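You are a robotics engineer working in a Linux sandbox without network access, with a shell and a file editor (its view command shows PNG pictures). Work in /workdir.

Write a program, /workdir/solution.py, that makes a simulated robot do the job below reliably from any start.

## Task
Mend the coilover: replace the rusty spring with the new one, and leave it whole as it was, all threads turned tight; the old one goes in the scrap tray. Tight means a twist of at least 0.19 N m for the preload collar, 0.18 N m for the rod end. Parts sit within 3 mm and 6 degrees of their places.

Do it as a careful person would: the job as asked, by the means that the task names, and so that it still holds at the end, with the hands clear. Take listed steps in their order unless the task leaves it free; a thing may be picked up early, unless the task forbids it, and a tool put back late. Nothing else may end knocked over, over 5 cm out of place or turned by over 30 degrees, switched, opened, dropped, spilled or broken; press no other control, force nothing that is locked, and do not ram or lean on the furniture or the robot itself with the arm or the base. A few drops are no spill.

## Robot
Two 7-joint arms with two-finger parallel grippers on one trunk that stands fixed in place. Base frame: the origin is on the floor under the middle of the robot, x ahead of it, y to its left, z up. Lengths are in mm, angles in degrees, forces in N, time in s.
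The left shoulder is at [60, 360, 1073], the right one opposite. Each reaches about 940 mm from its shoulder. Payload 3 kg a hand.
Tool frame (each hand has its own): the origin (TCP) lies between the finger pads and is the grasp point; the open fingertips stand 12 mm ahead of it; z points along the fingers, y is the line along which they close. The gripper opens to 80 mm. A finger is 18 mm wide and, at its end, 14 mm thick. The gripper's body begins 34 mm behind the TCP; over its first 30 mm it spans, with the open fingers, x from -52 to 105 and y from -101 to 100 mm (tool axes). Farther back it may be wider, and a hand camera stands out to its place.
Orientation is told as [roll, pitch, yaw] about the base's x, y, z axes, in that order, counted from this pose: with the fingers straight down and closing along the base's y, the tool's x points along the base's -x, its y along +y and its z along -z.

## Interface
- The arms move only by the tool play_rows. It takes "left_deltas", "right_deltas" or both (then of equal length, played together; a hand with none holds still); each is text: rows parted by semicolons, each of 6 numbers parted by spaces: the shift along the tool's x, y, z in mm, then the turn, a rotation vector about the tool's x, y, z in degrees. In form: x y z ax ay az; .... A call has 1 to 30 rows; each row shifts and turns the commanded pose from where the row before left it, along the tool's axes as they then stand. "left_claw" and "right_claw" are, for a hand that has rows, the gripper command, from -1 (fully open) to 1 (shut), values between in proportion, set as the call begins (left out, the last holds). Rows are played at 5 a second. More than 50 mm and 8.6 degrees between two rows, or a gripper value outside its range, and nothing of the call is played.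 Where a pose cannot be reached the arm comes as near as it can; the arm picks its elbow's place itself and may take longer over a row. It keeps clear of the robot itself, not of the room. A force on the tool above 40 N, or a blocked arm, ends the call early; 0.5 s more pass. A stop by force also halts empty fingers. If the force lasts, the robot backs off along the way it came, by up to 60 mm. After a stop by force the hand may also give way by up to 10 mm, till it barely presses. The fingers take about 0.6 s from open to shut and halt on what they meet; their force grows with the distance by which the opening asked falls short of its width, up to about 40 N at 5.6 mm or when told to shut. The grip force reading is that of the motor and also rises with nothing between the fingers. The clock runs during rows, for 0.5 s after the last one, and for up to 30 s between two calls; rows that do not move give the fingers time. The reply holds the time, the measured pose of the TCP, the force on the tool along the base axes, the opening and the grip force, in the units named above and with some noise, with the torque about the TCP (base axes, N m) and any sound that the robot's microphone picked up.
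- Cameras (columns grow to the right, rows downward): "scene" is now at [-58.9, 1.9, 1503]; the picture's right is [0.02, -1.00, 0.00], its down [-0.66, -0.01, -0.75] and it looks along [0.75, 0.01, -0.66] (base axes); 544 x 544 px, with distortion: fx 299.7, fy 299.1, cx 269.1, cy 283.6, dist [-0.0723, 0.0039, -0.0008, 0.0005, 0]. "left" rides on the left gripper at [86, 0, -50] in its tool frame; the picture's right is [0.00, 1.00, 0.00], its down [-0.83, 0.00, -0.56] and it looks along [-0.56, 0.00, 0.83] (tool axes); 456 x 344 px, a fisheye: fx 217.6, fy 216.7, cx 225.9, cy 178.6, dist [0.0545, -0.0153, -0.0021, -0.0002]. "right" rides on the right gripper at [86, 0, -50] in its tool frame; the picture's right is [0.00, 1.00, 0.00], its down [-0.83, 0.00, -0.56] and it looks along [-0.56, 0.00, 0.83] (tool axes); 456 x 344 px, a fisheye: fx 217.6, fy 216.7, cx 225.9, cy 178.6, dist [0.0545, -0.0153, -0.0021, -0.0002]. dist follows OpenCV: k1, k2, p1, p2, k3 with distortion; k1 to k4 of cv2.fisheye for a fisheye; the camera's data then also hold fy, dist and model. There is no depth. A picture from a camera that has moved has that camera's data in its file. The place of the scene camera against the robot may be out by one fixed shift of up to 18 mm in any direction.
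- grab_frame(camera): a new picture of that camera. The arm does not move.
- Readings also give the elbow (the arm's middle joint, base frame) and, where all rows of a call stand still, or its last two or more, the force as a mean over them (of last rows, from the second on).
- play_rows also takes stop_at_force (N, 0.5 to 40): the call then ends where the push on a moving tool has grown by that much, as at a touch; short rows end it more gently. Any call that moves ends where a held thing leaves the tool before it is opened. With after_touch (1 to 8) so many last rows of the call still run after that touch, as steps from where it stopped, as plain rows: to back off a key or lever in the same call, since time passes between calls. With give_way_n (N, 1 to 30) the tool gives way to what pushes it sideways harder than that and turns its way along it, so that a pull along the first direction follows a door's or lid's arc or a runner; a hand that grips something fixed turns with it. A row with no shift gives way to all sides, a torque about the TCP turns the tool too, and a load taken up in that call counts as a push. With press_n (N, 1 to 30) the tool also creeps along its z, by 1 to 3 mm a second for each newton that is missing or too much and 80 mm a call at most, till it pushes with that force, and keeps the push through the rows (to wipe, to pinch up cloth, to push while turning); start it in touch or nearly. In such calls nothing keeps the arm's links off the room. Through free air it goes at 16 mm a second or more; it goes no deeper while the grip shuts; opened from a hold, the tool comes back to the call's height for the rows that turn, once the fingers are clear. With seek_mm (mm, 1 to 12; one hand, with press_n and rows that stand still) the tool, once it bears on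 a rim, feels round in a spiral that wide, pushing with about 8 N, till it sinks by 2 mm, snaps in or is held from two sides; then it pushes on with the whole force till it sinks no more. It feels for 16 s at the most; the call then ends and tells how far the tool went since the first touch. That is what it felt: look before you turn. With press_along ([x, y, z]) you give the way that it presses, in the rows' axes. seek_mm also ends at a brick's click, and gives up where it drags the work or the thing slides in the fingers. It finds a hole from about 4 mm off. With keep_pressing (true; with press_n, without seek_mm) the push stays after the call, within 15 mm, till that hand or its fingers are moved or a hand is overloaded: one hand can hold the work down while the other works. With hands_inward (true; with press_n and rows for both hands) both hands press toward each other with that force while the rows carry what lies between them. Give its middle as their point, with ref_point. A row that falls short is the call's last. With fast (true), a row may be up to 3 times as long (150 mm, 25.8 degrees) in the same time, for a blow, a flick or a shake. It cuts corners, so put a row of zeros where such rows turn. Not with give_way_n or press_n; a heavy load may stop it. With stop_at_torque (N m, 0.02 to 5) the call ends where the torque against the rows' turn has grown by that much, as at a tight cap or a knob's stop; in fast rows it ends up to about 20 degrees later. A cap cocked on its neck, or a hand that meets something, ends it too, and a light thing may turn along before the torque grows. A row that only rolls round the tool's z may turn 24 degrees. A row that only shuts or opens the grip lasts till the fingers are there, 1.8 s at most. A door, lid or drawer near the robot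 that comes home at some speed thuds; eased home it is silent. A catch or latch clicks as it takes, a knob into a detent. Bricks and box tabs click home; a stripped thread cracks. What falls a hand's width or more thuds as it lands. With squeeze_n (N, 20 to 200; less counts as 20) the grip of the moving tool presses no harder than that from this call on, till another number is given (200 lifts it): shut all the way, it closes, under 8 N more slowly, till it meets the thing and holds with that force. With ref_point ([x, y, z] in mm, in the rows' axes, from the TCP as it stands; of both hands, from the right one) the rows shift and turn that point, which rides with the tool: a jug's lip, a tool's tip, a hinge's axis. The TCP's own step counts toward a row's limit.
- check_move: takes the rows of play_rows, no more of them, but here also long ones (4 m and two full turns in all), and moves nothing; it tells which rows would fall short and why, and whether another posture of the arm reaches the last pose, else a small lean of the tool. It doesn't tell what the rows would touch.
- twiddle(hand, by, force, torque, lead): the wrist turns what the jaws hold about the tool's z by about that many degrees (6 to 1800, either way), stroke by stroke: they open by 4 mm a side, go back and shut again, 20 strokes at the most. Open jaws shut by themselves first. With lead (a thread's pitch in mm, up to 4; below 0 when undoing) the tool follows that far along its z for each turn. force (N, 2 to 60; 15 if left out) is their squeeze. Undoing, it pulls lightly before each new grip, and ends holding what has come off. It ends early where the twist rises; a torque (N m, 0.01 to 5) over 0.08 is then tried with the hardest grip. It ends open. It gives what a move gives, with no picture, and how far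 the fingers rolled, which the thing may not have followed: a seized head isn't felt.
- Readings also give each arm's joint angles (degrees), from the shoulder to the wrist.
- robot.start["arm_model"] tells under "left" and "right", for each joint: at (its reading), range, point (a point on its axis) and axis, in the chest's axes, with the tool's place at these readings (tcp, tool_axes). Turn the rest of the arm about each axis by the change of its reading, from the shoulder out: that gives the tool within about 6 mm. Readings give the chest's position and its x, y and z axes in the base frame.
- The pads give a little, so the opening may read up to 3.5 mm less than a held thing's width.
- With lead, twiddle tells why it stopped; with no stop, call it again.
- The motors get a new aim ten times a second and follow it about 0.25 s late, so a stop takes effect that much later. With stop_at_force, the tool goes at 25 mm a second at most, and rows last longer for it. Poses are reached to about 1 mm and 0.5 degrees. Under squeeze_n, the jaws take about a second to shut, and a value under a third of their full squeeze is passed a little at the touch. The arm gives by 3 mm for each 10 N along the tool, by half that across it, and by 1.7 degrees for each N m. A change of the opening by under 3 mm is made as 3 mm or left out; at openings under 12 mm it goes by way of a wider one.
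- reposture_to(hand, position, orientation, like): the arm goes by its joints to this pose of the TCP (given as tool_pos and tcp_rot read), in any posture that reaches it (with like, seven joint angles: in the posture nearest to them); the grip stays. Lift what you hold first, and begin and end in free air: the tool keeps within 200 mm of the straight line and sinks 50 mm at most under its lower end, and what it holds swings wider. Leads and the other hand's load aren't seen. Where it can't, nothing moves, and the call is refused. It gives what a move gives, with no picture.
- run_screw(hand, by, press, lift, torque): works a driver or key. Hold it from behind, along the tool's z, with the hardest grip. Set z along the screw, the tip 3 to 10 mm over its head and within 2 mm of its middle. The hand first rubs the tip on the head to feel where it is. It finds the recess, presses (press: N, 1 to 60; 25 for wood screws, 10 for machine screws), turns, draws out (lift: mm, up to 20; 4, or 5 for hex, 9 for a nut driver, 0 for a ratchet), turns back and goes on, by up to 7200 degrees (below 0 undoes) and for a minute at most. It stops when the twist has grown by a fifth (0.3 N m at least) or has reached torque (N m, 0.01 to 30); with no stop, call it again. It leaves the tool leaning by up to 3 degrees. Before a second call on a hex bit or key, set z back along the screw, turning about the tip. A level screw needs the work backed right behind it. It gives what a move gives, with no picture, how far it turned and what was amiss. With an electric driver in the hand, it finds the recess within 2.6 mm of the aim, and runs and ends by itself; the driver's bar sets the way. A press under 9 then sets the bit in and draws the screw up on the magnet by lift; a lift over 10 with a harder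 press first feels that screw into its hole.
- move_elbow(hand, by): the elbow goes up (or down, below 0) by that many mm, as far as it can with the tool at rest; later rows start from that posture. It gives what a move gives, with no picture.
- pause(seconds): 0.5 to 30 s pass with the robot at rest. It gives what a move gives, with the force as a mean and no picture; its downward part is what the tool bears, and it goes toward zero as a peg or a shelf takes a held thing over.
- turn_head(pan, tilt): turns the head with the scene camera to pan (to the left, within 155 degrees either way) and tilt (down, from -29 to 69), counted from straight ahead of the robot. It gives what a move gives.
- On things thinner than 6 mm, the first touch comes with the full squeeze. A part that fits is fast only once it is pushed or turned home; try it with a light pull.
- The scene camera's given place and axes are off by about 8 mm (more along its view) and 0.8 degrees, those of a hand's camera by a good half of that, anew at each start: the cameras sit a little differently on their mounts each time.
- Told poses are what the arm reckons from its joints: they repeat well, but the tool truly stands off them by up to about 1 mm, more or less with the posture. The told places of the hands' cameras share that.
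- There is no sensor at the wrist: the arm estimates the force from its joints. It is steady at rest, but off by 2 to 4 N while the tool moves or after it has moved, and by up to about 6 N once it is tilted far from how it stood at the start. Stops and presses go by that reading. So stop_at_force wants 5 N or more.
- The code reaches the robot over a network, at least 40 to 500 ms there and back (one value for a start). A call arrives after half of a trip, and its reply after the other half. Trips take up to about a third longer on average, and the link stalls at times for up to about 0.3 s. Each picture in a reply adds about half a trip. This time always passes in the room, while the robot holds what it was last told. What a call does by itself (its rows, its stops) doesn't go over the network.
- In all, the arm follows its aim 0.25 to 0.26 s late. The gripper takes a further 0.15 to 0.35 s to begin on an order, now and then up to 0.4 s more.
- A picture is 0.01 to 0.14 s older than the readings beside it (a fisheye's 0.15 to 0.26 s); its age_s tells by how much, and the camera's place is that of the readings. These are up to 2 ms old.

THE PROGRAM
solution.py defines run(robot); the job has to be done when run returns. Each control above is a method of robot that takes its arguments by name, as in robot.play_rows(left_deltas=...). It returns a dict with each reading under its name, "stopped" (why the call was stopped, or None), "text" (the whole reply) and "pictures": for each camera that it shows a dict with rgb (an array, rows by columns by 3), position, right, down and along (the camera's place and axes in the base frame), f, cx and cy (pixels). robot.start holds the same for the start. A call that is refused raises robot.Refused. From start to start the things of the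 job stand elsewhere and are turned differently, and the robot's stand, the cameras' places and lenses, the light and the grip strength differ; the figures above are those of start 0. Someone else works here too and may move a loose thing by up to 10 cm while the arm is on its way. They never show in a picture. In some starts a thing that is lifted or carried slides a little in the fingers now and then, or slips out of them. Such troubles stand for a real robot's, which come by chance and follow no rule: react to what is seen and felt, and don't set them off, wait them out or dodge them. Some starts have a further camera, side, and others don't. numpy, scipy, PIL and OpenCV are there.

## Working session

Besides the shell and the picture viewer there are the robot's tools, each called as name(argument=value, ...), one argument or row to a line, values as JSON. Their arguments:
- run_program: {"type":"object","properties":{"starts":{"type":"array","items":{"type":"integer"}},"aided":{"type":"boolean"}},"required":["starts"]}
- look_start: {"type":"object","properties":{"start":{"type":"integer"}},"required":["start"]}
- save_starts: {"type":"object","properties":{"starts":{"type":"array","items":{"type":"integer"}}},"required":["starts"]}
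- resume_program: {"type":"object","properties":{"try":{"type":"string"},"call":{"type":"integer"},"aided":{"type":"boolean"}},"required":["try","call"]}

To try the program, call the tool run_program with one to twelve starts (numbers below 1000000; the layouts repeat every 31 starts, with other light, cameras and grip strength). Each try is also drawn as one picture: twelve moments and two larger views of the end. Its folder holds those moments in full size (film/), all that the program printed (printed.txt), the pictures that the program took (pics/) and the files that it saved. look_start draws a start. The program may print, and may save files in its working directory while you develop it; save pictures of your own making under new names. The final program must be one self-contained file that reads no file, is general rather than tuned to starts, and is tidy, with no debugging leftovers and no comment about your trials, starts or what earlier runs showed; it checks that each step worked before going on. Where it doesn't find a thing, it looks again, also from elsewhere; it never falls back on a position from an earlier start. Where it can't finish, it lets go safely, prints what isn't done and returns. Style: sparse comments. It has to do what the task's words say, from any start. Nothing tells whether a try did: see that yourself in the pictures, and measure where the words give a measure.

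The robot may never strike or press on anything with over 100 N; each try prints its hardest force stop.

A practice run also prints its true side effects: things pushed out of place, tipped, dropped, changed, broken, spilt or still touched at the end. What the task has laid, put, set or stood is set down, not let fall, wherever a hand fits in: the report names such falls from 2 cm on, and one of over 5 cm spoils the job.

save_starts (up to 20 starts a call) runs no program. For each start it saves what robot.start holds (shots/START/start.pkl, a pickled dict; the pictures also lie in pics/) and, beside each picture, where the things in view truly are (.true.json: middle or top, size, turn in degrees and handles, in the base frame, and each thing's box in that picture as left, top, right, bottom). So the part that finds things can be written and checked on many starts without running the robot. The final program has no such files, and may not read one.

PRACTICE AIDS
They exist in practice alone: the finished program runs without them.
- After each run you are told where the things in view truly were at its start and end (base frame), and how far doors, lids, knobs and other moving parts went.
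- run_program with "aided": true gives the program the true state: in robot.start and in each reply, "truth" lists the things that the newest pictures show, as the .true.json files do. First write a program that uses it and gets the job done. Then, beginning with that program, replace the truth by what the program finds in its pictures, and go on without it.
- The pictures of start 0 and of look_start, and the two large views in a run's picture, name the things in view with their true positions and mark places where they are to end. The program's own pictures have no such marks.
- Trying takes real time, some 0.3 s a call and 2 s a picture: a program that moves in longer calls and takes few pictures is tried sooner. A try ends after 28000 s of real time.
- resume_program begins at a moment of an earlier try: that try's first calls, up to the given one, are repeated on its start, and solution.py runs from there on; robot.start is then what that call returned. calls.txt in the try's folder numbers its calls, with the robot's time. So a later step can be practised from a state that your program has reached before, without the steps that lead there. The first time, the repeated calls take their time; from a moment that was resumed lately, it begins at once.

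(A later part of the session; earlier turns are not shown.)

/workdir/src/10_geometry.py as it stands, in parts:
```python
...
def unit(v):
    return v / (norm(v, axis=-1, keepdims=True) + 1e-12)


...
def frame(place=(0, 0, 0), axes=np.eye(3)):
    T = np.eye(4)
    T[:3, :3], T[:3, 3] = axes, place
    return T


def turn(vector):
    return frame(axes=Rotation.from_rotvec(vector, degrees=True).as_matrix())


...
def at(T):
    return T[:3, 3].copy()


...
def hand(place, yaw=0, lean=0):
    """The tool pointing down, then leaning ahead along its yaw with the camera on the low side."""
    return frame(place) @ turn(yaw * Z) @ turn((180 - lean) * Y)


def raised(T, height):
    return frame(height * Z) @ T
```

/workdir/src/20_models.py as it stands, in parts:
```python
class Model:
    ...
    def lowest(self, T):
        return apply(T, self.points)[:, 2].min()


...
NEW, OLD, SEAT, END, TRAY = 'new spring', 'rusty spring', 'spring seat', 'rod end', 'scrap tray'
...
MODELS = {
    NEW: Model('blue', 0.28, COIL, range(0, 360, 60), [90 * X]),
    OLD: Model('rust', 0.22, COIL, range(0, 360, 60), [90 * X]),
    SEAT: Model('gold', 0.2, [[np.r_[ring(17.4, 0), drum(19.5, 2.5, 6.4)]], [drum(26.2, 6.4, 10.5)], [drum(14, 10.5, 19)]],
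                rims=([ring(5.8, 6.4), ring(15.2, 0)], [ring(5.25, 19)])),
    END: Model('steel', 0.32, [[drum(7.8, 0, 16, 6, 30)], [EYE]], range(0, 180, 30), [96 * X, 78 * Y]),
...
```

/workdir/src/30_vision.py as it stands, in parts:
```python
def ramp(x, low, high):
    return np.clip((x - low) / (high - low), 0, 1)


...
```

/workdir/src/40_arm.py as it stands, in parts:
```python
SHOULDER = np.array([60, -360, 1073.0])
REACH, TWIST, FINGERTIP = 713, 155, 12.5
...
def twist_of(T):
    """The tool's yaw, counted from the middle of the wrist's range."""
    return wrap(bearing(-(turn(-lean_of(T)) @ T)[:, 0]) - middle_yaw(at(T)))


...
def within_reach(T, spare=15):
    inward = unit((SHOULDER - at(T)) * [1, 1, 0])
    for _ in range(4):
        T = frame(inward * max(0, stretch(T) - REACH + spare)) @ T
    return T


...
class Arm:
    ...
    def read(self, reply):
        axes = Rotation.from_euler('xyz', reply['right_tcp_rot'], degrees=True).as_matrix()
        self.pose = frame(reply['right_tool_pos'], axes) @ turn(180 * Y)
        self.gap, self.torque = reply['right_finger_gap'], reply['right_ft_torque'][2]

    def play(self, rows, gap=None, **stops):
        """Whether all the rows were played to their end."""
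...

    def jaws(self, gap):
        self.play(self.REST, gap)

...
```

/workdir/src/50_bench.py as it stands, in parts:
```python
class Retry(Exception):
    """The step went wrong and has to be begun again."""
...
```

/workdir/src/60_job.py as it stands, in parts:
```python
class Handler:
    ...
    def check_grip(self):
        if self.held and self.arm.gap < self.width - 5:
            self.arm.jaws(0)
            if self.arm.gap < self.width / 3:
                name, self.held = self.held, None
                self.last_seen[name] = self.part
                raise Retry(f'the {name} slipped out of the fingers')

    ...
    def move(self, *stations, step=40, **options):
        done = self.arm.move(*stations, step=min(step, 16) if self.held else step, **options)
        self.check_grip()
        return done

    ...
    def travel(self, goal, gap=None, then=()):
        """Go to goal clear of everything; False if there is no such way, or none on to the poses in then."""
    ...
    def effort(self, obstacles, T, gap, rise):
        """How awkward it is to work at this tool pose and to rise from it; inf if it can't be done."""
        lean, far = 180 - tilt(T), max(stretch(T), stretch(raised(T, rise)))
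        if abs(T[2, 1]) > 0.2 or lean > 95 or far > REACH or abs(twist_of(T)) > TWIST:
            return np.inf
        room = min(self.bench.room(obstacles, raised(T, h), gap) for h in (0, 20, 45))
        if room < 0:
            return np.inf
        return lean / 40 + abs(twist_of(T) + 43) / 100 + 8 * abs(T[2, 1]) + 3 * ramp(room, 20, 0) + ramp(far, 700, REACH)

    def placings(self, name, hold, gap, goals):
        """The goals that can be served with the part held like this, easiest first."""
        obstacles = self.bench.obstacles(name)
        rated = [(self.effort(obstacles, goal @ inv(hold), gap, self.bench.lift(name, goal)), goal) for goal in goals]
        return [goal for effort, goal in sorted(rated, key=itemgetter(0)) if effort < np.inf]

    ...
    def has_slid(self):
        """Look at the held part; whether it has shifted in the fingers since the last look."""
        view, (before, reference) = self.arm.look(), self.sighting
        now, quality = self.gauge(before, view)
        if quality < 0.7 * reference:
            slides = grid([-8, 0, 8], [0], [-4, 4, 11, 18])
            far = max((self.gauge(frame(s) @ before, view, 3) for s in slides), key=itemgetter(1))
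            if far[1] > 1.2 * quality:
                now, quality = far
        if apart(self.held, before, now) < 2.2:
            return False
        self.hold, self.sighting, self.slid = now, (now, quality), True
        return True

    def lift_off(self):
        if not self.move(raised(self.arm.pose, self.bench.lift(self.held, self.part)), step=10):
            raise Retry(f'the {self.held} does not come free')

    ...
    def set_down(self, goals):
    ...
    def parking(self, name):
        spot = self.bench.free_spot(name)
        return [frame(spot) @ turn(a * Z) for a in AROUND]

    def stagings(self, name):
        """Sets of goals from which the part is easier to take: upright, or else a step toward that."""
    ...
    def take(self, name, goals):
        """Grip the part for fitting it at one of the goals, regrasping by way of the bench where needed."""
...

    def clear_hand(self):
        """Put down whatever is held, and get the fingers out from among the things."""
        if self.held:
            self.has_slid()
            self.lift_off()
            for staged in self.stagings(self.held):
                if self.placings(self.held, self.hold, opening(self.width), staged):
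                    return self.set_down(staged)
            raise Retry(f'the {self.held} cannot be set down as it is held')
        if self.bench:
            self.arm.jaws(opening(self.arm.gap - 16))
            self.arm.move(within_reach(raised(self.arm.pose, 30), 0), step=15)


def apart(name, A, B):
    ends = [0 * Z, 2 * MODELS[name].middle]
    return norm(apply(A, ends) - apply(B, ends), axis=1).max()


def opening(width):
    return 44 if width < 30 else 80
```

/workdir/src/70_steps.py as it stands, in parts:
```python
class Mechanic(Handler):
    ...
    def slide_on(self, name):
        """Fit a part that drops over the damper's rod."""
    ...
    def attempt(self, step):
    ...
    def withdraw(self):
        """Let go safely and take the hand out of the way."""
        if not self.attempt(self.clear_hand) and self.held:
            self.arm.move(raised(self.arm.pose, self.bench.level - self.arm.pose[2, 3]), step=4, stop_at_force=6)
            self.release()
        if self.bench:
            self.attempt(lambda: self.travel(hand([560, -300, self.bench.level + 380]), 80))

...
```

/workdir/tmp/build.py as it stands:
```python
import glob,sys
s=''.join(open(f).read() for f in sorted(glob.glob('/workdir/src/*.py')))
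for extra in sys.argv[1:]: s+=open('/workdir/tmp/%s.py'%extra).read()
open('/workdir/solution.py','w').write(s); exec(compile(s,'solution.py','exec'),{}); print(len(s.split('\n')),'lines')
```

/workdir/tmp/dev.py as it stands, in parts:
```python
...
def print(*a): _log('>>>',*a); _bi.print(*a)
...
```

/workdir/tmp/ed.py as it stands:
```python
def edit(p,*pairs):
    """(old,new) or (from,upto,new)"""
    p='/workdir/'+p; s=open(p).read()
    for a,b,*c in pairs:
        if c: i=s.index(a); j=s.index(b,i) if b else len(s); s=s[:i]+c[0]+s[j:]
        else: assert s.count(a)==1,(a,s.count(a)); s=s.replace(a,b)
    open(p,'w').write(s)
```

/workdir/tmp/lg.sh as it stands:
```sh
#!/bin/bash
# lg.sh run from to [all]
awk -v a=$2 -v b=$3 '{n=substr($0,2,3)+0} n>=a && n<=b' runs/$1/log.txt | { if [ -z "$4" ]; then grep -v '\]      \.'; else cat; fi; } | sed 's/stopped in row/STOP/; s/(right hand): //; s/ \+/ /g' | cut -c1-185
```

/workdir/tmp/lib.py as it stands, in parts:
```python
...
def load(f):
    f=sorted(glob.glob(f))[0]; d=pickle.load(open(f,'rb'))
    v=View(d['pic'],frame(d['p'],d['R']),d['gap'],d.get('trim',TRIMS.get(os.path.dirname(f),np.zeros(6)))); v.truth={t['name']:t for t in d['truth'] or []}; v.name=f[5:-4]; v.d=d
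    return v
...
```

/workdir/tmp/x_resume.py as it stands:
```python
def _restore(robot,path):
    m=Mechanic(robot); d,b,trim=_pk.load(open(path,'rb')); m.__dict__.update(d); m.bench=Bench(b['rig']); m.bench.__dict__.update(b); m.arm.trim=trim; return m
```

```bash
cd /workdir; awk '{n=substr($0,2,3)+0} n>=30 && n<=56' runs/024_start2/log.txt | cut -c1-200 | sed 's/right hand would fall short//; s/(1 is at the shoulder)//'; tmp/lg.sh 024_start2 195 390 | grep -v ' look \|gauge\|free_spot\|check:' | cut -c1-130
```

```text
[ 31   376]      . [806.6, -133.7, 977.6] [24.4, 89.9, -65.7] F [-1.7, -1.5, 0.4] Tz -0.43 gap 79.9 q [-21  64  38  68  61  72  59]
[ 31   376] close_on spring seat grasp [-1.   3.9  1. ] lean 90 twist -150
[ 32   376]    look 008_confirm
[ 32   376]    on_axis spring seat q 0.33 [ 806.6 -130.1  926.9] yaw 17 tilt 180 ERR [-1.4 -0.1  0.9] (yaw 158 tilt 180)
[ 33   377]      . [806.4, -133.7, 977.6] [20.6, 89.9, -70.1] F [-1.0, -1.5, 0.6] Tz -0.32 gap 79.9 q [-21  63  39  69  61  71  59]
[ 34   380]      . [806.9, -134.0, 938.6] [23.1, 89.9, -67.6] F [-0.7, -2.2, 1.1] Tz -0.05 gap 79.9 q [-20  67  38  67  60  71  57]
[ 35   380]    look 009_confirm
[ 35   380]    on_axis spring seat q 0.31 [ 806.7 -130.5  926.7] yaw 23 tilt 180 ERR [-1.3 -0.5  0.7] (yaw 158 tilt 180)
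[ 36   382]      . [806.9, -134.1, 938.1] [175.0, 89.7, 84.8] F [-1.2, -2.6, 1.5] Tz -0.21 gap 79.9 q [-20  68  38  66  60  72  57]
[ 37   383]      . [806.1, -134.2, 934.7] [22.3, 89.9, -68.4] F [-1.0, -2.1, 0.7] Tz -0.26 gap 79.9 q [-20  68  37  67  60  71  56]
[ 38   385]      . [806.6, -134.4, 935.2] [29.1, 89.9, -61.7] F [-0.8, -1.8, 0.7] Tz -0.32 gap 51.2 q [-20  68  37  67  60  71  56]
[ 39   385]    look 010_close_on
[ 39   385]    gauge q 0.28 [ 1.  -0.6  3.6] turn [ 0.  1. -0.] [ 806.  -130.6  926.7] yaw 23 tilt 179 ERR [-1.  -0.6 -0.3] (yaw 158 tilt 179)
[ 40   387]      . [806.5, -134.5, 974.3] [31.7, 89.9, -59.0] F [-0.4, -1.4, -0.7] Tz -0.42 gap 51.2 q [-21  64  38  69  61  71  58]
[ 42   394]      . [803.2, -130.8, 1013.7] [-16.7, -89.8, 41.0] F [-0.4, -1.3, -1.0] Tz -0.02 gap 51.2 q [ -34   51   58   99  164   35 -209]
[ 43   396]      . [803.7, -130.5, 958.5] [40.4, -89.8, -16.4] F [-0.3, -2.2, 0.2] Tz 0.16 gap 51.2 q [ -23   48   44  100  162   42 -199]
[ 44   396]    look 011_has_slid
[ 44   396]    gauge q 0.14 [ 1.  -0.1  4.5] turn [ 0.  -0.3 -0. ] [ 808.  -128.7  967. ] yaw 90 tilt 1 ERR [ 0.   0.3 -0. ] (yaw -45 tilt 0)
[ 44   396]    has_slid True hold [7.8 0.2 2.3] [ 806.6 -129.   960.1] yaw 90 tilt 6 ERR [-1.4 -0.  -6.9] (yaw -45 tilt 0)
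[ 44   396] >>> Held up: the spring seat cannot be brought to its place as it is held.
[ 45   396]    look 012_has_slid
[ 45   396]    gauge q 0.21 [7.4 0.5 2.2] turn [ 0.   0.8 -0. ] [ 806.6 -128.7  960.5] yaw 90 tilt 7 ERR [-1.4  0.3 -6.5] (yaw -45 tilt 0)
[ 45   396]    has_slid False hold [7.8 0.2 2.3] [ 806.6 -129.   960.1] yaw 90 tilt 6 ERR [-1.4 -0.  -6.9] (yaw -45 tilt 0)
[ 46   398]      . [803.4, -130.6, 966.7] [41.0, -89.8, -17.1] F [-1.1, -2.5, -1.4] Tz 0.0 gap 51.2 q [ -23   47   44  100  163   42 -198]
[ 46   398]    free_spot [630.  20. 739.]
[ 47   398]    check: : row 2, 6, 7, 8, 9, 10, 11, 12 (row 2: joint 5, 7 at its end ; short by 1.0 mm and 20.0 degrees; another posture of the 
[ 48   398]    check: : row 1, 6, 7, 8, 9, 10, 11, 12 (row 1: joint 5, 7 at its end ; short by 23.0 mm and 1.0 degrees; another posture of the 
[ 49   398]    check: : row 2, 3, 4, 5, 6, 7, 8, 9, 10, 11, 12 (row 2: joint 5, 7 at its end ; short by 1.0 mm and 19.0 degrees; another postur
[ 50   398]    check: : row 2, 3, 4, 5, 6, 7, 8, 9, 10, 11, 12 (row 2: joint 5, 7 at its end ; short by 2.0 mm and 20.0 degrees; another postur
[ 51   398]    check: : row 2, 3, 4, 5, 8, 9, 10, 11, 12 (row 2: joint 5, 7 at its end ; short by 2.0 mm and 20.0 degrees; another posture of t
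[ 52   398]    check: : row 1, 2, 3, 4, 5, 8, 9, 10, 11, 12 (row 1: joint 5, 7 at its end ; short by 23.0 mm and 1.0 degrees; another posture o
[ 53   398]    check: : row 2, 3, 4, 5, 6, 10, 11, 12 (row 2: joint 5, 7 at its end ; short by 2.0 mm and 20.0 degrees; another posture of the 
[ 54   398]    check: : row 1, 2, 3, 4, 5, 10, 11, 12 (row 1: joint 5, 7 at its end ; short by 23.0 mm and 1.0 degrees; another posture of the 
[ 55   398]    check: : row 2, 3, 4, 5, 6, 7, 11, 12 (row 2: joint 5, 7 at its end ; short by 2.0 mm and 20.0 degrees; another posture of the a
[ 56   398]    check: : row 1, 2, 3, 4, 5, 6, 7, 11, 12 (row 1: joint 5, 7 at its end ; short by 23.0 mm and 1.0 degrees; another posture of th
[195 469] match rod end q 0.08 [ 679.7 -322.3 760.4] yaw -6 tilt 0 ERR [23.7 -2.3 9.4] (yaw -179 tilt 78)
[195 469] on_bench rod end q 0.47 [ 655.3 -319.4 750.1] yaw -179 tilt 78 ERR [-0.7 0.6 -0.9] (yaw -179 tilt 78)
[195 469] >>> Held up: the rod end has moved.
[199 475] close_on rod end grasp [ 2.2 0. 33.1] lean 32 twist -47
[210 493] has_slid False hold [-22.6 0. 25.7] [ 689.7 -309.7 785.4] yaw -30 tilt 0 ERR [-0.3 0.3 0.4] (yaw 150 tilt 0)
[211 496] lower 1.2
[212 496] has_slid False hold [-22.6 0. 25.7] [ 690. -309.4 761.6] yaw -30 tilt 0 ERR [-1. 0.6 0.6] (yaw 150 tilt 0)
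[216 501] close_on rod end grasp [ 0. 0. 31.5] lean 0 twist -78
[217 501] match rod end q 0.54 [ 690.6 -309.2 760.5] yaw -31 tilt 0 ERR [-0.4 0.8 -0.5] (yaw 150 tilt 0)
[220 506] match rod end q 0.42 [ 690.8 -309.7 760.5] yaw -31 tilt 0 ERR [-0.2 0.3 -0.5] (yaw 150 tilt 0)
[228 522] =====STEP refit_end
[234 531] on_bench rod end q 0.52 [ 762.6 -287.2 746.5] yaw 86 tilt 96 ERR [-0.4 0.8 -0.5] (yaw -96 tilt 96)
[238 538] match rod end q 0.51 [ 762.9 -287.5 746.5] yaw 84 tilt 96 ERR [-0.1 0.5 -0.5] (yaw -96 tilt 96)
[238 538] on_bench rod end q 0.36 [ 759.5 -288.9 750.1] yaw 167 tilt 78 ERR [-3.5 -0.9 3.1] (yaw -96 tilt 96)
[240 540] close_on rod end grasp [ 0. 7. 30.3] lean 0 twist -55
[241 540] match rod end q 0.44 [ 763. -287.5 746.5] yaw 84 tilt 96 ERR [-0. 0.5 -0.5] (yaw -96 tilt 96)
[241 540] on_bench rod end q 0.26 [ 744.9 -286.2 760.4] yaw 170 tilt 0 ERR [-18.1 1.8 13.4] (yaw -96 tilt 96)
[244 546] match rod end q 0.36 [ 763.1 -287.8 746.5] yaw 84 tilt 96 ERR [ 0.1 0.2 -0.5] (yaw -96 tilt 96)
[244 546] on_bench rod end q 0.33 [ 763.3 -287.8 746.3] yaw 84 tilt 96 ERR [ 0.3 0.2 -0.7] (yaw -96 tilt 96)
[255 565] has_slid False hold [30.8 0. 3.8] [ 689.8 -309.7 771.8] yaw -85 tilt 96 ERR [ 0.8 -0.7 -1.2] (yaw 95 tilt 96)
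[256 568] lower 0.1
[257 568] has_slid False hold [30.8 0. 3.8] [ 689.9 -309.2 746.4] yaw -85 tilt 96 ERR [-0.1 -0.2 -1.6] (yaw 95 tilt 96)
[261 578] close_on rod end grasp [ 0. 9.6 29.9] lean 34 twist -43
[272 594] has_slid False hold [-21.9 0. 22.6] [ 689.4 -309.8 785.3] yaw -150 tilt 0 ERR [-0.6 1.2 0.3] (yaw 30 tilt 1)
[273 597] lower 1.2
[274 597] has_slid False hold [-21.9 0. 22.6] [ 690. -309.7 761.7] yaw -150 tilt 0 ERR [ 0. 0.3 -0.3] (yaw 30 tilt 1)
[279 607] close_on rod end grasp [ 0. 0. 31.5] lean 0 twist -18
[280 607] match rod end q 0.47 [ 689.7 -309. 760.5] yaw -147 tilt 0 ERR [-0.3 1. -0.5] (yaw 30 tilt 0)
[283 612] match rod end q 0.39 [ 689.6 -309.3 760.5] yaw -150 tilt 0 ERR [-0.4 0.7 -0.5] (yaw 30 tilt 0)
[291 625] has_slid False hold [-0.4 0. 31.8] [ 806.8 -129.6 979.2] yaw 165 tilt 0 ERR [-0.2 0.4 -0.8] (yaw -15 tilt 0)
[294 628] lower -0.3
[295 628] has_slid False hold [-0.4 0. 31.8] [ 805.9 -129.3 967. ] yaw 165 tilt 0 ERR [-1.1 0.7 -1. ] (yaw -15 tilt 0)
[301 635] is_caught True
[307 645] feel_height 7.6
[310 648] on_axis rod end q 0.53 [ 806.6 -129.4 967.5] yaw 87 tilt 0 ERR [-0.4 0.6 0.5] (yaw -94 tilt 0)
[364 737] feel_twist -0.05 yaw -92 h 0.69
[379 754] feel_twist 0.58 yaw -43 h 0.23
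[384 762] feel_height 0.2
[384 762] =====STEP clear_hand
[386 765] =====STEP <lambda>
[388 768] END cpu 16
```

```bash
cd /workdir; python3 - <<'E'
exec(open('tmp/ed.py').read())
edit('src/60_job.py',
("""        return lean / 40 + abs(twist_of(T) + 43) / 100 + 8 * abs(T[2, 1]) + 3 * ramp(room, 20, 0) + ramp(far, 700, REACH)
""","""        outward = T[:3, 2] @ unit((at(T) - SHOULDER) * [1, 1, 0])
        strain = lean / 40 + abs(twist_of(T) + 43) / 100 + 3 * ramp(outward, 0.6, 0.9) + ramp(far, 700, REACH)
        return strain + 8 * abs(T[2, 1]) + 3 * ramp(room, 20, 0)
"""),
("""        view, (before, reference) =""","""        if self.held == SEAT and self.width > 50:  # held by its rim, too little of it shows
            return False
        view, (before, reference) ="""),
("    def clear_hand(","\n\ndef apart(",'''    def unwind(self):
        """Go back to an ordinary posture, high over the bench, if the forearm has wound up."""
        arm, high = self.arm, self.bench.level + 390
        if abs(arm.joints[4]) > 110:
            arm.move(within_reach(raised(arm.pose, high - arm.pose[2, 3])), step=16)
            if arm.pose[2, 3] > high - 20:
                arm.reposture([620, -320, high])
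                self.check_grip()

    def clear_hand(self):
        """Put down whatever is held, and get the fingers out from among the things."""
        if self.held:
            self.has_slid()
            self.lift_off()
            self.unwind()
            for staged in self.stagings(self.held):
                if self.placings(self.held, self.hold, opening(self.width), staged):
                    return self.set_down(staged)
            raise Retry(f'the {self.held} cannot be set down as it is held')
        if self.bench:
            self.arm.jaws(opening(self.arm.gap - 16))
            self.arm.move(within_reach(raised(self.arm.pose, 30), 0), step=15)
            self.unwind()
'''))
edit('src/40_arm.py',
("""reply['right_ft_torque'][2]
""","""reply['right_ft_torque'][2]
        self.joints = reply['right_joint angles']
"""),
("    def jaws(","    def jaws(","""    def reposture(self, place):
        like = list(self.robot.start['right_joint angles'])
        self.read(self.robot.reposture_to(hand='right', position=[float(v) for v in place], orientation=[0, 0, 0], like=like))

"""))
E
python3 - <<'E'
import pickle,glob
for f in sorted(glob.glob('/workdir/shots/*/start.pkl')):
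    s=pickle.load(open(f,'rb')); print(f.split('/')[-2],s['right_joint angles'],s['right_tool_pos'],s['left_tool_pos'],s['left_tcp_rot'],s['chest position'],list(s['pictures']))
print([j['range'] for j in s['arm_model']['right']['joints']] if 'joints' in s['arm_model']['right'] else s['arm_model']['right'])
E
```

```text
0 [5.8, -24.4, 7.2, 128.9, 3.0, 75.3, 11.5] [473.1, -254.9, 1170.4] [595.8, 172.8, 1188.5] [0.0, 0.0, -0.1] [0.1, 0.1, 1072.9] ['scene', 'right', 'left']
1 [3.9, -7.6, 2.7, 104.5, 0.4, 83.1, 6.5] [575.3, -297.9, 1226.1] [609.1, 197.7, 1176.1] [0.0, 0.0, 0.0] [0.0, 0.1, 1073.1] ['scene', 'right', 'left']
10 [3.0, -5.8, 2.3, 112.7, 0.2, 73.0, 5.3] [587.1, -309.9, 1155.6] [549.5, 148.8, 1131.2] [0.0, 0.0, -0.1] [-0.0, -0.1, 1073.0] ['scene', 'right', 'left']
11 [2.3, -3.1, -0.7, 101.2, -0.1, 82.0, 1.5] [604.3, -346.1, 1213.9] [500.6, 125.6, 1154.5] [0.0, 0.0, -0.1] [-0.2, 0.2, 1073.1] ['scene', 'right', 'left']
12 [2.7, -26.2, 4.3, 136.7, 2.0, 69.4, 5.9] [467.6, -305.2, 1128.1] [661.8, 147.7, 1136.2] [0.0, 0.0, 0.0] [0.0, -0.2, 1073.0] ['scene', 'right', 'left']
13 [0.5, -16.7, 2.4, 121.7, 0.7, 75.1, 2.6] [527.6, -334.0, 1173.0] [526.9, 174.0, 1191.4] [0.1, 0.0, 0.1] [0.1, 0.0, 1072.9] ['scene', 'right', 'left']
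14 [0.6, -27.1, 2.7, 136.7, 1.3, 70.3, 2.6] [466.7, -333.7, 1133.9] [650.3, 146.8, 1174.9] [0.0, 0.1, 0.0] [0.1, -0.0, 1073.0] ['scene', 'right', 'left']
15 [3.1, -31.6, -1.2, 135.2, -0.6, 76.4, 2.3] [445.3, -348.9, 1168.1] [592.9, 39.9, 1137.9] [0.0, 0.1, 0.0] [-0.0, -0.1, 1073.0] ['scene', 'right', 'left']
2 [3.1, -18.4, 4.6, 123.1, 1.5, 75.3, 7.2] [514.0, -292.9, 1174.5] [496.2, 180.4, 1136.5] [0.0, 0.1, 0.0] [0.0, 0.2, 1073.1] ['scene', 'right', 'left']
3 [5.3, -15.2, 5.4, 111.8, 1.4, 83.2, 10.3] [526.7, -264.8, 1229.1] [565.5, 164.3, 1209.9] [0.0, 0.0, -0.1] [0.1, -0.0, 1073.0] ['scene', 'right', 'left']
4 [5.6, -17.0, 9.4, 123.6, 2.9, 73.2, 13.8] [508.7, -229.9, 1160.2] [594.8, 114.7, 1226.1] [0.0, 0.0, -0.1] [-0.1, 0.0, 1073.2] ['scene', 'right', 'left']
5 [5.2, -22.2, 8.1, 124.2, 3.1, 77.8, 12.1] [484.3, -247.8, 1188.6] [527.5, 126.8, 1159.6] [0.0, 0.0, -0.1] [-0.1, 0.0, 1073.1] ['scene', 'right', 'left']
6 [3.2, -8.2, 2.0, 110.8, 0.3, 77.4, 5.1] [574.7, -311.8, 1187.3] [533.1, 123.6, 1206.6] [0.1, 0.0, 0.0] [-0.0, -0.3, 1072.8] ['scene', 'right', 'left']
7 [4.1, -36.6, -2.4, 131.0, -1.4, 85.5, 2.3] [415.5, -355.0, 1221.2] [523.6, 66.3, 1209.6] [0.0, 0.0, 0.0] [-0.1, 0.0, 1073.1] ['scene', 'right', 'left']
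8 [4.8, -22.2, 4.2, 130.0, 1.7, 72.2, 8.1] [489.9, -287.3, 1151.0] [542.5, 131.7, 1171.4] [0.0, 0.0, 0.0] [0.0, 0.1, 1073.0] ['scene', 'right', 'left']
9 [2.0, -9.2, 3.8, 109.0, 0.5, 80.1, 5.7] [568.7, -305.6, 1206.2] [600.8, 237.1, 1123.1] [0.0, 0.0, 0.0] [-0.1, -0.0, 1073.0] ['scene', 'right', 'left']
{'at': [2.05, -9.17, 3.76, 109.05, 0.5, 80.15, 5.69], 'range': [[-164.0, 164.0], [-99.0, 99.0], [-164.0, 164.0], [6.0, 174.0], [-164.0, 164.0], [-33.0, 179.0], [-209.0, 119.0]], 'point': [[60.0, -360.0, 0.0], [60.0, -360.0, 0.0], [9.7, -361.8, 312.0], [90.7, -353.5, 325.1], [481.2, -313.9, 340.3], [481.2, -313.9, 340.3], [568.7, -305.4, 233.3]], 'axis': [[0.0, 0.0, 1.0], [-0.0357, 0.9994, 0.0], [-0.1593, -0.0057, 0.9872], [-0.1004, 0.9949, -0.0105], [0.9803, 0.0971, -0.1719], [-0.0989, 0.9951, -0.0018], [-0.0006, -0.0019, -1.0]], 'slides': [False, False, False, False, False, False, False], 'tcp': [568.6, -305.6, 133.3], 'tool_axes': [[-1.0, 0.0003, 0.0006], [0.0003, 1.0, -0.0019], [-0.0006, -0.0019, -1.0]]}
```

```bash
cd /workdir; cat > tmp/x_lab.py <<'E'

def _run(robot):
    m=_restore(robot,'/workdir/runs/016_start2/state_180.pk'); arm=m.arm
    m.bench.where.pop(SEAT); m.last_seen[SEAT]=frame([700,-330,740]); arm.move(raised(arm.pose,100))
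    m.attempt(lambda:m.slide_on(SEAT))
    arm.joints=[0,0,0,0,150,0,0]; m.unwind()
    m.attempt(m.remove_seat)
    for place,yaw in (([640,-180,850],10),([640,-180,850],110)):
        if not m.attempt(lambda:m.take(NEW,m.parking(NEW))): return
        m.lift_off(); T=hand(place,yaw,35); m.travel(T); m.last_seen[NEW]=m.part; m.held=None; arm.jaws(80); arm.move(raised(T,60))
        m.attempt(lambda:m.slide_on(NEW))
    m.withdraw()
E
python3 tmp/build.py dev x_resume x_lab
```

```text
1401 lines
```

resume_program(
  try="020_start2",
  call=224,
  aided=true,
)

```text
start 2: the program ran to its end; ended at 623 s after 179 calls; force stops 0; side effects: none; picture: runs/025_start2/film.png
truly, at the start (base frame, mm): damper middle [808.0, -130.0, 850.0], turned -90.0 degrees; spring guide middle [808.0, -130.0, 822.0], turned -89.0 degrees; bump stop middle [808.0, -130.0, 893.0], turned -90.0 degrees; spring middle [652.0, -166.0, 793.0], turned -59.0 degrees; top spring seat middle [808.0, -130.0, 929.0], turned -90.0 degrees; preload collar middle [808.0, -130.0, 810.0], turned -90.0 degrees; rod end middle [808.0, -130.0, 960.0], turned -90.0 degrees; rusty spring middle [808.0, -130.0, 872.0], turned -90.0 degrees; scrap top [822.0, 85.0, 744.0], turned -90.0 degrees
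truly, at the end (base frame, mm): damper middle [808.0, -130.0, 850.0], turned -90.0 degrees; spring guide middle [808.0, -131.0, 822.0], turned -90.0 degrees; bump stop middle [807.0, -130.0, 894.0], turned -89.0 degrees; spring middle [808.0, -131.0, 872.0], turned 134.0 degrees; top spring seat middle [632.0, 21.0, 749.0], turned 16.0 degrees; preload collar middle [808.0, -130.0, 810.0], turned -90.0 degrees; rod end middle [655.0, -320.0, 751.0], turned -179.0 degrees; rusty spring middle [813.0, 67.0, 797.0], turned -102.0 degrees; scrap top [822.0, 85.0, 744.0], turned -90.0 degrees
```

```bash
cd /workdir; tmp/lg.sh 025_start2 40 180 | grep -v ' look \|free_spot' | cut -c1-140 | grep -v 'gauge' | head -75
```

```text
[ 42 395] has_slid False hold [0.6 0. 3.8] [ 807.7 -131. 967.3] yaw 150 tilt 0 ERR [ 0.7 -1. 41.3] (yaw 167 tilt 180)
[ 43 398] lower 14.5
[ 47 406] close_on spring seat grasp [ 0. 0. 23.6] lean 0 twist -45
[ 48 406] on_axis spring seat q 0.31 [ 807.5 -128.7 928.9] yaw 157 tilt 0 ERR [-0.5 1.3 -2.1] (yaw 2 tilt 4)
[ 51 410] on_axis spring seat q 0.33 [ 807.8 -128.3 930.6] yaw 159 tilt 0 ERR [-0.2 1.7 -0.4] (yaw 2 tilt 4)
[ 60 420] has_slid False hold [ 0.2 -0. 23.6] [ 806.4 -129.3 966.3] yaw 165 tilt 0 ERR [ 0.4 -0.3 -0.7] (yaw 9 tilt 3)
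[ 62 424] lower -0.3
[ 65 427] on_axis spring seat q 0.42 [ 806.9 -128.7 928.7] yaw 167 tilt 0 ERR [-1.1 0.3 -0.3] (yaw 6 tilt 0)
[ 67 433] =====STEP remove_seat
[ 69 436] close_on spring seat grasp [ 0. 0. 23.6] lean 0 twist -43
[ 70 436] on_axis spring seat q 0.40 [ 806.8 -128.9 929. ] yaw 169 tilt 0 ERR [-1.2 0.1 -0. ] (yaw 6 tilt 0)
[ 73 440] on_axis spring seat q 0.50 [ 806.5 -129. 929. ] yaw 170 tilt 0 ERR [-1.5 0. 0. ] (yaw 6 tilt 0)
[ 82 456] has_slid False hold [ 1.3 -0. 23.6] [629.8 20.1 773. ] yaw 180 tilt 0 ERR [-1.2 -0.9 -1. ] (yaw 17 tilt 0)
[ 83 458] lower -0.2
[ 84 458] has_slid False hold [ 1.3 -0. 23.6] [630.1 20.7 748.3] yaw 180 tilt 0 ERR [-1.9 -0.3 -1.7] (yaw 16 tilt 0)
[ 86 461] =====STEP <lambda>
[ 88 466] close_on new spring grasp [-5.8 -3.3 98.8] lean 57 twist -92
[ 89 466] on_axis new spring q 0.41 [ 807.1 -128.6 871.4] yaw -61 tilt 0 ERR [-0.9 1.4 -0.6] (yaw -53 tilt 0)
[ 92 471] on_axis new spring q 0.33 [ 807.7 -128.7 871.5] yaw -60 tilt 0 ERR [-0.3 1.3 -0.5] (yaw -53 tilt 0)
[102 490] =====STEP <lambda>
[108 496] on_bench new spring q 0.55 [ 608.8 -185.3 793. ] yaw 1 tilt 0 ERR [-1.2 0.7 -0. ] (yaw -12 tilt 0)
[110 504] close_on new spring grasp [ 0. 0. 93.] lean 35 twist -45
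[111 504] match new spring q 0.53 [ 609. -185.3 793. ] yaw -1 tilt 0 ERR [-1. 0.7 0. ] (yaw -12 tilt 0)
[114 508] match new spring q 0.50 [ 608.7 -185.4 793.1] yaw -8 tilt 0 ERR [-1.3 0.6 0.1] (yaw -12 tilt 0)
[122 522] has_slid False hold [52.6 0.5 76.1] [ 807.1 -128.5 1010.9] yaw 0 tilt 0 ERR [-0.9 0.5 -0.1] (yaw -3 tilt 1)
[124 529] lower 24.5
[125 529] has_slid False hold [52.6 0.5 76.1] [ 804.5 -129.3 896.6] yaw -0 tilt 0 ERR [-0.5 0.7 -0.4] (yaw -3 tilt 0)
[127 533] lower 0.1
[130 536] on_axis new spring q 0.39 [ 807.5 -129. 871.8] yaw -1 tilt 0 ERR [-0.5 1. -0.2] (yaw -3 tilt 0)
[130 536] =====STEP <lambda>
[132 541] close_on new spring grasp [-5.8 3.3 98.8] lean 57 twist -91
[133 541] on_axis new spring q 0.42 [ 807.4 -129. 871.7] yaw -2 tilt 0 ERR [-0.6 1. -0.3] (yaw -3 tilt 0)
[136 545] on_axis new spring q 0.33 [ 807.3 -128.9 872. ] yaw -1 tilt 0 ERR [-0.7 1.1 -0. ] (yaw -3 tilt 0)
[147 569] =====STEP <lambda>
[153 577] on_bench new spring q 0.56 [ 651. -208.2 791.9] yaw 124 tilt 0 ERR [-1. 0.8 -1.1] (yaw 138 tilt 0)
[155 584] close_on new spring grasp [ 0. 0. 93.] lean 35 twist -38
[156 584] match new spring q 0.54 [ 651.1 -208.2 792. ] yaw 123 tilt 0 ERR [-0.9 0.8 -1. ] (yaw 138 tilt 0)
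[159 589] match new spring q 0.46 [ 651.3 -208.1 792. ] yaw 122 tilt 0 ERR [-0.7 0.9 -1. ] (yaw 138 tilt 0)
[167 602] has_slid False hold [53.1 1.3 76.1] [ 807.2 -129.9 1011.9] yaw 120 tilt 0 ERR [-0.8 1.1 -1.1] (yaw 134 tilt 0)
[169 610] lower 26.0
[170 610] has_slid False hold [53.1 1.3 76.1] [ 806.1 -130.5 898. ] yaw 120 tilt 0 ERR [-0.9 0.5 -1. ] (yaw 134 tilt 0)
[172 614] lower -0.9
[175 616] on_axis new spring q 0.40 [ 806.7 -130.2 871. ] yaw 121 tilt 0 ERR [-1.3 0.8 -1. ] (yaw 134 tilt 0)
[175 616] =====STEP clear_hand
[177 620] =====STEP <lambda>
[179 622] END cpu 13
```

```bash
cd /workdir; grep -h "close_on .*spring grasp" runs/016_start2/log.txt runs/019*/log.txt | grep -v seat; cat > tmp/x_lab.py <<'E'

def _run(robot):
    m=_restore(robot,'/workdir/runs/016_start2/state_180.pk'); arm=m.arm
    m.bench.where[SEAT]=frame([711,-323,739])@MODELS[SEAT].flip; m.bench.where[END]=frame([655,-320,739])@turn(180*Z)@MODELS[END].rests[2]; arm.move(raised(arm.pose,100))
    for place,yaw in (([600,-130,850],20),([620,-100,850],130),([620,-100,850],-60)):
        if not m.attempt(lambda:m.take(NEW,m.parking(NEW))): return
        m.lift_off(); T=hand(place,yaw,0); T=raised(T,750-MODELS[NEW].lowest(T@m.hold)); m.travel(T); m.last_seen[NEW]=m.part; m.held=None; arm.jaws(80); arm.move(raised(T,60))
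        m.attempt(lambda:m.slide_on(NEW))
    m.withdraw()
E
python3 tmp/build.py dev x_resume x_lab
```

```text
[124   198] close_on rusty spring grasp [ 0.   6.7 98.8] lean 57 twist -28
[160   235] close_on new spring grasp [ 0.  0. 93.] lean 35 twist -45
[117   212] close_on rusty spring grasp [-1.7 -6.4 98.8] lean 57 twist -45
[152   257] close_on new spring grasp [ 0.  0. 93.] lean 35 twist -40
[121   187] close_on rusty spring grasp [ 1.7  6.4 98.8] lean 57 twist -46
[150   219] close_on new spring grasp [ 0.  0. 93.] lean 35 twist -37
1398 lines
```

resume_program(
  try="020_start2",
  call=224,
  aided=true,
)

```text
start 2: the program ran to its end; ended at 658 s after 207 calls; force stops 0; side effects: none; picture: runs/026_start2/film.png
truly, at the start (base frame, mm): damper middle [808.0, -130.0, 850.0], turned -90.0 degrees; spring guide middle [808.0, -130.0, 822.0], turned -89.0 degrees; bump stop middle [808.0, -130.0, 893.0], turned -90.0 degrees; spring middle [652.0, -166.0, 793.0], turned -59.0 degrees; top spring seat middle [808.0, -130.0, 929.0], turned -90.0 degrees; preload collar middle [808.0, -130.0, 810.0], turned -90.0 degrees; rod end middle [808.0, -130.0, 960.0], turned -90.0 degrees; rusty spring middle [808.0, -130.0, 872.0], turned -90.0 degrees; scrap top [822.0, 85.0, 744.0], turned -90.0 degrees
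truly, at the end (base frame, mm): damper middle [808.0, -130.0, 850.0], turned -90.0 degrees; spring guide middle [808.0, -130.0, 822.0], turned -89.0 degrees; bump stop middle [808.0, -130.0, 894.0], turned -89.0 degrees; spring middle [808.0, -130.0, 872.0], turned 117.0 degrees; top spring seat middle [712.0, -324.0, 749.0], turned 148.0 degrees; preload collar middle [808.0, -130.0, 810.0], turned -90.0 degrees; rod end middle [655.0, -320.0, 751.0], turned -179.0 degrees; rusty spring middle [813.0, 67.0, 797.0], turned -102.0 degrees; scrap top [822.0, 85.0, 744.0], turned -90.0 degrees
Held up: the new spring slid in the fingers.
Held up: the new spring has moved.
```

```bash
cd /workdir; tmp/lg.sh 026_start2 0 210 | grep -v ' look \|free_spot' | cut -c1-140 | grep -v 'gauge' | head -90
```

```text
[ 1 330] =====STEP <lambda>
[ 3 335] close_on new spring grasp [-5.8 -3.3 98.8] lean 57 twist -91
[ 4 335] on_axis new spring q 0.43 [ 807.4 -128. 871.5] yaw -61 tilt 0 ERR [-1.6 1. -0.5] (yaw -53 tilt 0)
[ 7 340] on_axis new spring q 0.34 [ 807.7 -127.9 871.4] yaw -63 tilt 0 ERR [-1.3 1.1 -0.6] (yaw -53 tilt 0)
[ 17 360] =====STEP <lambda>
[ 23 366] on_bench new spring q 0.60 [ 588.8 -135.2 765.5] yaw -71 tilt 90 ERR [-1.2 0.8 -1.5] (yaw -71 tilt 90)
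[ 26 373] match new spring q 0.71 [ 589.1 -135.4 765.6] yaw -71 tilt 90 ERR [-0.9 0.6 -1.4] (yaw -71 tilt 90)
[ 27 375] close_on new spring grasp [-5.8 -3.3 98.8] lean 33 twist -47
[ 28 375] match new spring q 0.71 [ 589.2 -135.1 765.6] yaw -71 tilt 90 ERR [-0.8 0.9 -1.4] (yaw -71 tilt 90)
[ 31 379] match new spring q 0.60 [ 589. -135.3 765.8] yaw -71 tilt 90 ERR [-1. 0.7 -1.2] (yaw -71 tilt 90)
[ 40 395] has_slid True hold [73.8 0.7 77.9] [ 818.4 -135.6 1004.8] yaw -56 tilt 6 ERR [-10.6 9.4 -12.2] (yaw -61 tilt 27)
[ 43 398] has_slid False hold [73.8 0.7 77.9] [ 806.6 -129.5 1011.8] yaw -45 tilt 0 ERR [-12.4 7.5 -11.2] (yaw -48 tilt 20)
[ 44 401] lower 99.0
[ 46 403] lower 98.6
[ 47 403] has_slid False hold [73.8 0.7 77.9] [ 807.5 -129.8 970.7] yaw -45 tilt 0 ERR [-12.5 8.2 -11.3] (yaw -48 tilt 20)
[ 49 406] lower 98.4
[ 50 406] has_slid False hold [73.8 0.7 77.9] [ 807.9 -129.5 970.4] yaw -45 tilt 0 ERR [-12.1 8.5 -11.6] (yaw -47 tilt 20)
[ 52 409] lower 97.9
[ 53 409] has_slid False hold [73.8 0.7 77.9] [ 807.4 -128.3 969.9] yaw -45 tilt 0 ERR [-12.6 8.7 -12.1] (yaw -47 tilt 20)
[ 55 412] lower 97.8
[ 56 412] has_slid False hold [73.8 0.7 77.9] [ 805.3 -129. 969.9] yaw -45 tilt 0 ERR [-12.7 9. -13.1] (yaw -48 tilt 21)
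[ 58 414] lower 98.4
[ 59 414] has_slid False hold [73.8 0.7 77.9] [ 807. -131.5 970.4] yaw -45 tilt 0 ERR [-12. 8.5 -11.6] (yaw -47 tilt 19)
[ 61 417] lower 97.5
[ 62 417] has_slid False hold [73.8 0.7 77.9] [ 809.3 -128.1 969.6] yaw -45 tilt 0 ERR [-11.7 8.9 -12.4] (yaw -47 tilt 19)
[ 64 420] lower 97.4
[ 65 420] has_slid False hold [73.8 0.7 77.9] [ 807.4 -126.3 969.4] yaw -45 tilt 0 ERR [-12.6 9.7 -12.6] (yaw -47 tilt 20)
[ 67 423] lower 97.4
[ 68 423] has_slid False hold [73.8 0.7 77.9] [ 804.8 -128.1 969.5] yaw -45 tilt 0 ERR [-13.2 9.9 -13.5] (yaw -47 tilt 21)
[ 70 425] lower 97.7
[ 71 425] has_slid False hold [73.8 0.7 77.9] [ 804.2 -130.7 969.7] yaw -45 tilt 0 ERR [-12.8 10.3 -13.3] (yaw -47 tilt 20)
[ 73 429] lower 81.5
[ 74 429] has_slid True hold [71.2 0.6 78. ] [ 807.1 -132.8 955.4] yaw -45 tilt 1 ERR [-12.9 10.2 -12.6] (yaw -47 tilt 22)
[ 74 429] >>> Held up: the new spring slid in the fingers.
[ 75 429] has_slid False hold [71.2 0.6 78. ] [ 807.1 -132.8 955.4] yaw -45 tilt 1 ERR [-12.9 10.2 -12.6] (yaw -47 tilt 22)
[ 80 440] has_slid False hold [71.2 0.6 78. ] [631.7 20. 818.2] yaw -30 tilt 0 ERR [-13.3 6. -10.8] (yaw -31 tilt 18)
[ 81 443] lower -5.4
[ 82 443] has_slid False hold [71.2 0.6 78. ] [630.8 20.5 787.7] yaw -30 tilt 1 ERR [-13.2 6.5 -11.3] (yaw -31 tilt 18)
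[ 86 451] close_on new spring grasp [ 0. 0. 93.] lean 35 twist -46
[ 87 451] match new spring q 0.06 [634.4 20.2 793.1] yaw -1 tilt 0 ERR [-26.6 13.2 0.1] (yaw -30 tilt 0)
[ 87 451] on_bench new spring q 0.55 [660.2 8.3 793.1] yaw -14 tilt 0 ERR [-0.8 1.3 0.1] (yaw -30 tilt 0)
[ 87 451] >>> Held up: the new spring has moved.
[ 91 457] close_on new spring grasp [ 0. 0. 93.] lean 35 twist -43
[ 92 457] match new spring q 0.56 [660. 8.1 793.1] yaw -15 tilt 0 ERR [-1. 1.1 0.1] (yaw -30 tilt 0)
[ 95 461] match new spring q 0.40 [659.9 8.3 793.3] yaw -26 tilt 0 ERR [-1.1 1.3 0.3] (yaw -30 tilt 0)
[103 475] has_slid False hold [53.2 0. 76. ] [ 805.5 -130.2 1011.1] yaw -45 tilt 0 ERR [-0.5 0.8 -0.9] (yaw -48 tilt 0)
[105 482] lower 24.1
[106 482] has_slid False hold [53.2 0. 76. ] [ 808.1 -128.2 896.1] yaw -45 tilt 0 ERR [-0.9 0.8 -0.9] (yaw -48 tilt 0)
[108 487] lower -0.1
[111 490] on_axis new spring q 0.38 [ 807.5 -129.2 871.8] yaw -45 tilt 0 ERR [-0.5 0.8 -0.2] (yaw -48 tilt 0)
[111 490] =====STEP <lambda>
[113 493] close_on new spring grasp [-6.4 -1.7 98.8] lean 57 twist -91
[114 493] on_axis new spring q 0.42 [ 807.3 -128.9 872. ] yaw -45 tilt 0 ERR [-0.7 1.1 0. ] (yaw -48 tilt 0)
[117 498] on_axis new spring q 0.35 [ 807.5 -129.1 871.9] yaw -44 tilt 0 ERR [-0.5 0.9 -0.1] (yaw -48 tilt 0)
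[128 522] =====STEP <lambda>
[134 530] on_bench new spring q 0.57 [ 638.3 -120.8 792.7] yaw 121 tilt 0 ERR [-0.7 1.2 -0.3] (yaw 115 tilt 0)
[136 537] close_on new spring grasp [ 0. 0. 93.] lean 35 twist -50
[137 537] match new spring q 0.53 [ 638.8 -120.8 792.8] yaw 119 tilt 0 ERR [-0.2 1.2 -0.2] (yaw 115 tilt 0)
[140 542] match new spring q 0.50 [ 638.3 -121. 792.8] yaw 117 tilt 0 ERR [-0.7 1. -0.2] (yaw 115 tilt 0)
[148 555] has_slid False hold [53.7 0.8 75.8] [ 808.1 -130.6 1010.4] yaw 120 tilt 0 ERR [-0.9 1.4 -0.6] (yaw 117 tilt 0)
[150 563] lower 24.2
[151 563] has_slid False hold [53.7 0.8 75.8] [ 807. -129.6 896.2] yaw 120 tilt 0 ERR [-1. 0.4 -0.8] (yaw 117 tilt 0)
[153 567] lower -0.0
[156 570] on_axis new spring q 0.44 [ 806.6 -129.7 871.7] yaw 119 tilt 0 ERR [-1.4 0.3 -0.3] (yaw 117 tilt 0)
[156 570] =====STEP <lambda>
[158 574] close_on new spring grasp [ 5.8 3.3 98.8] lean 57 twist -92
[159 574] on_axis new spring q 0.40 [ 806.7 -129.4 871.6] yaw 120 tilt 0 ERR [-1.3 0.6 -0.4] (yaw 117 tilt 0)
[162 579] on_axis new spring q 0.38 [ 806.6 -129.5 871.9] yaw 119 tilt 0 ERR [-1.4 0.5 -0.1] (yaw 117 tilt 0)
[172 598] =====STEP <lambda>
[178 606] on_bench new spring q 0.66 [613.3 -84.8 766. ] yaw 32 tilt 90 ERR [-0.7 1.2 -1. ] (yaw 32 tilt 90)
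[181 614] match new spring q 0.70 [613.7 -85.4 766. ] yaw 32 tilt 90 ERR [-0.3 0.6 -1. ] (yaw 32 tilt 90)
[182 616] close_on new spring grasp [ 5.8 3.3 98.8] lean 33 twist -125
[183 616] match new spring q 0.76 [613.5 -84.5 766. ] yaw 32 tilt 90 ERR [-0.5 1.5 -1. ] (yaw 32 tilt 90)
[186 621] match new spring q 0.72 [614. -85.5 766. ] yaw 32 tilt 90 ERR [ 0. 0.5 -1. ] (yaw 32 tilt 90)
[195 636] has_slid False hold [78.7 -0.3 60. ] [ 807.9 -129.7 1011.5] yaw 120 tilt 0 ERR [ 0.9 -0.7 -0.5] (yaw 117 tilt 0)
[197 643] lower 25.6
[198 643] has_slid False hold [78.7 -0.3 60. ] [ 805.9 -128.6 897.6] yaw 120 tilt 0 ERR [-0.1 0.4 -0.4] (yaw 117 tilt 0)
[200 648] lower 0.1
[203 651] on_axis new spring q 0.40 [ 807. -129.2 871.7] yaw 121 tilt 0 ERR [-1. 0.8 -0.3] (yaw 117 tilt 0)
[203 651] =====STEP clear_hand
[205 654] =====STEP <lambda>
[207 658] END cpu 18
```

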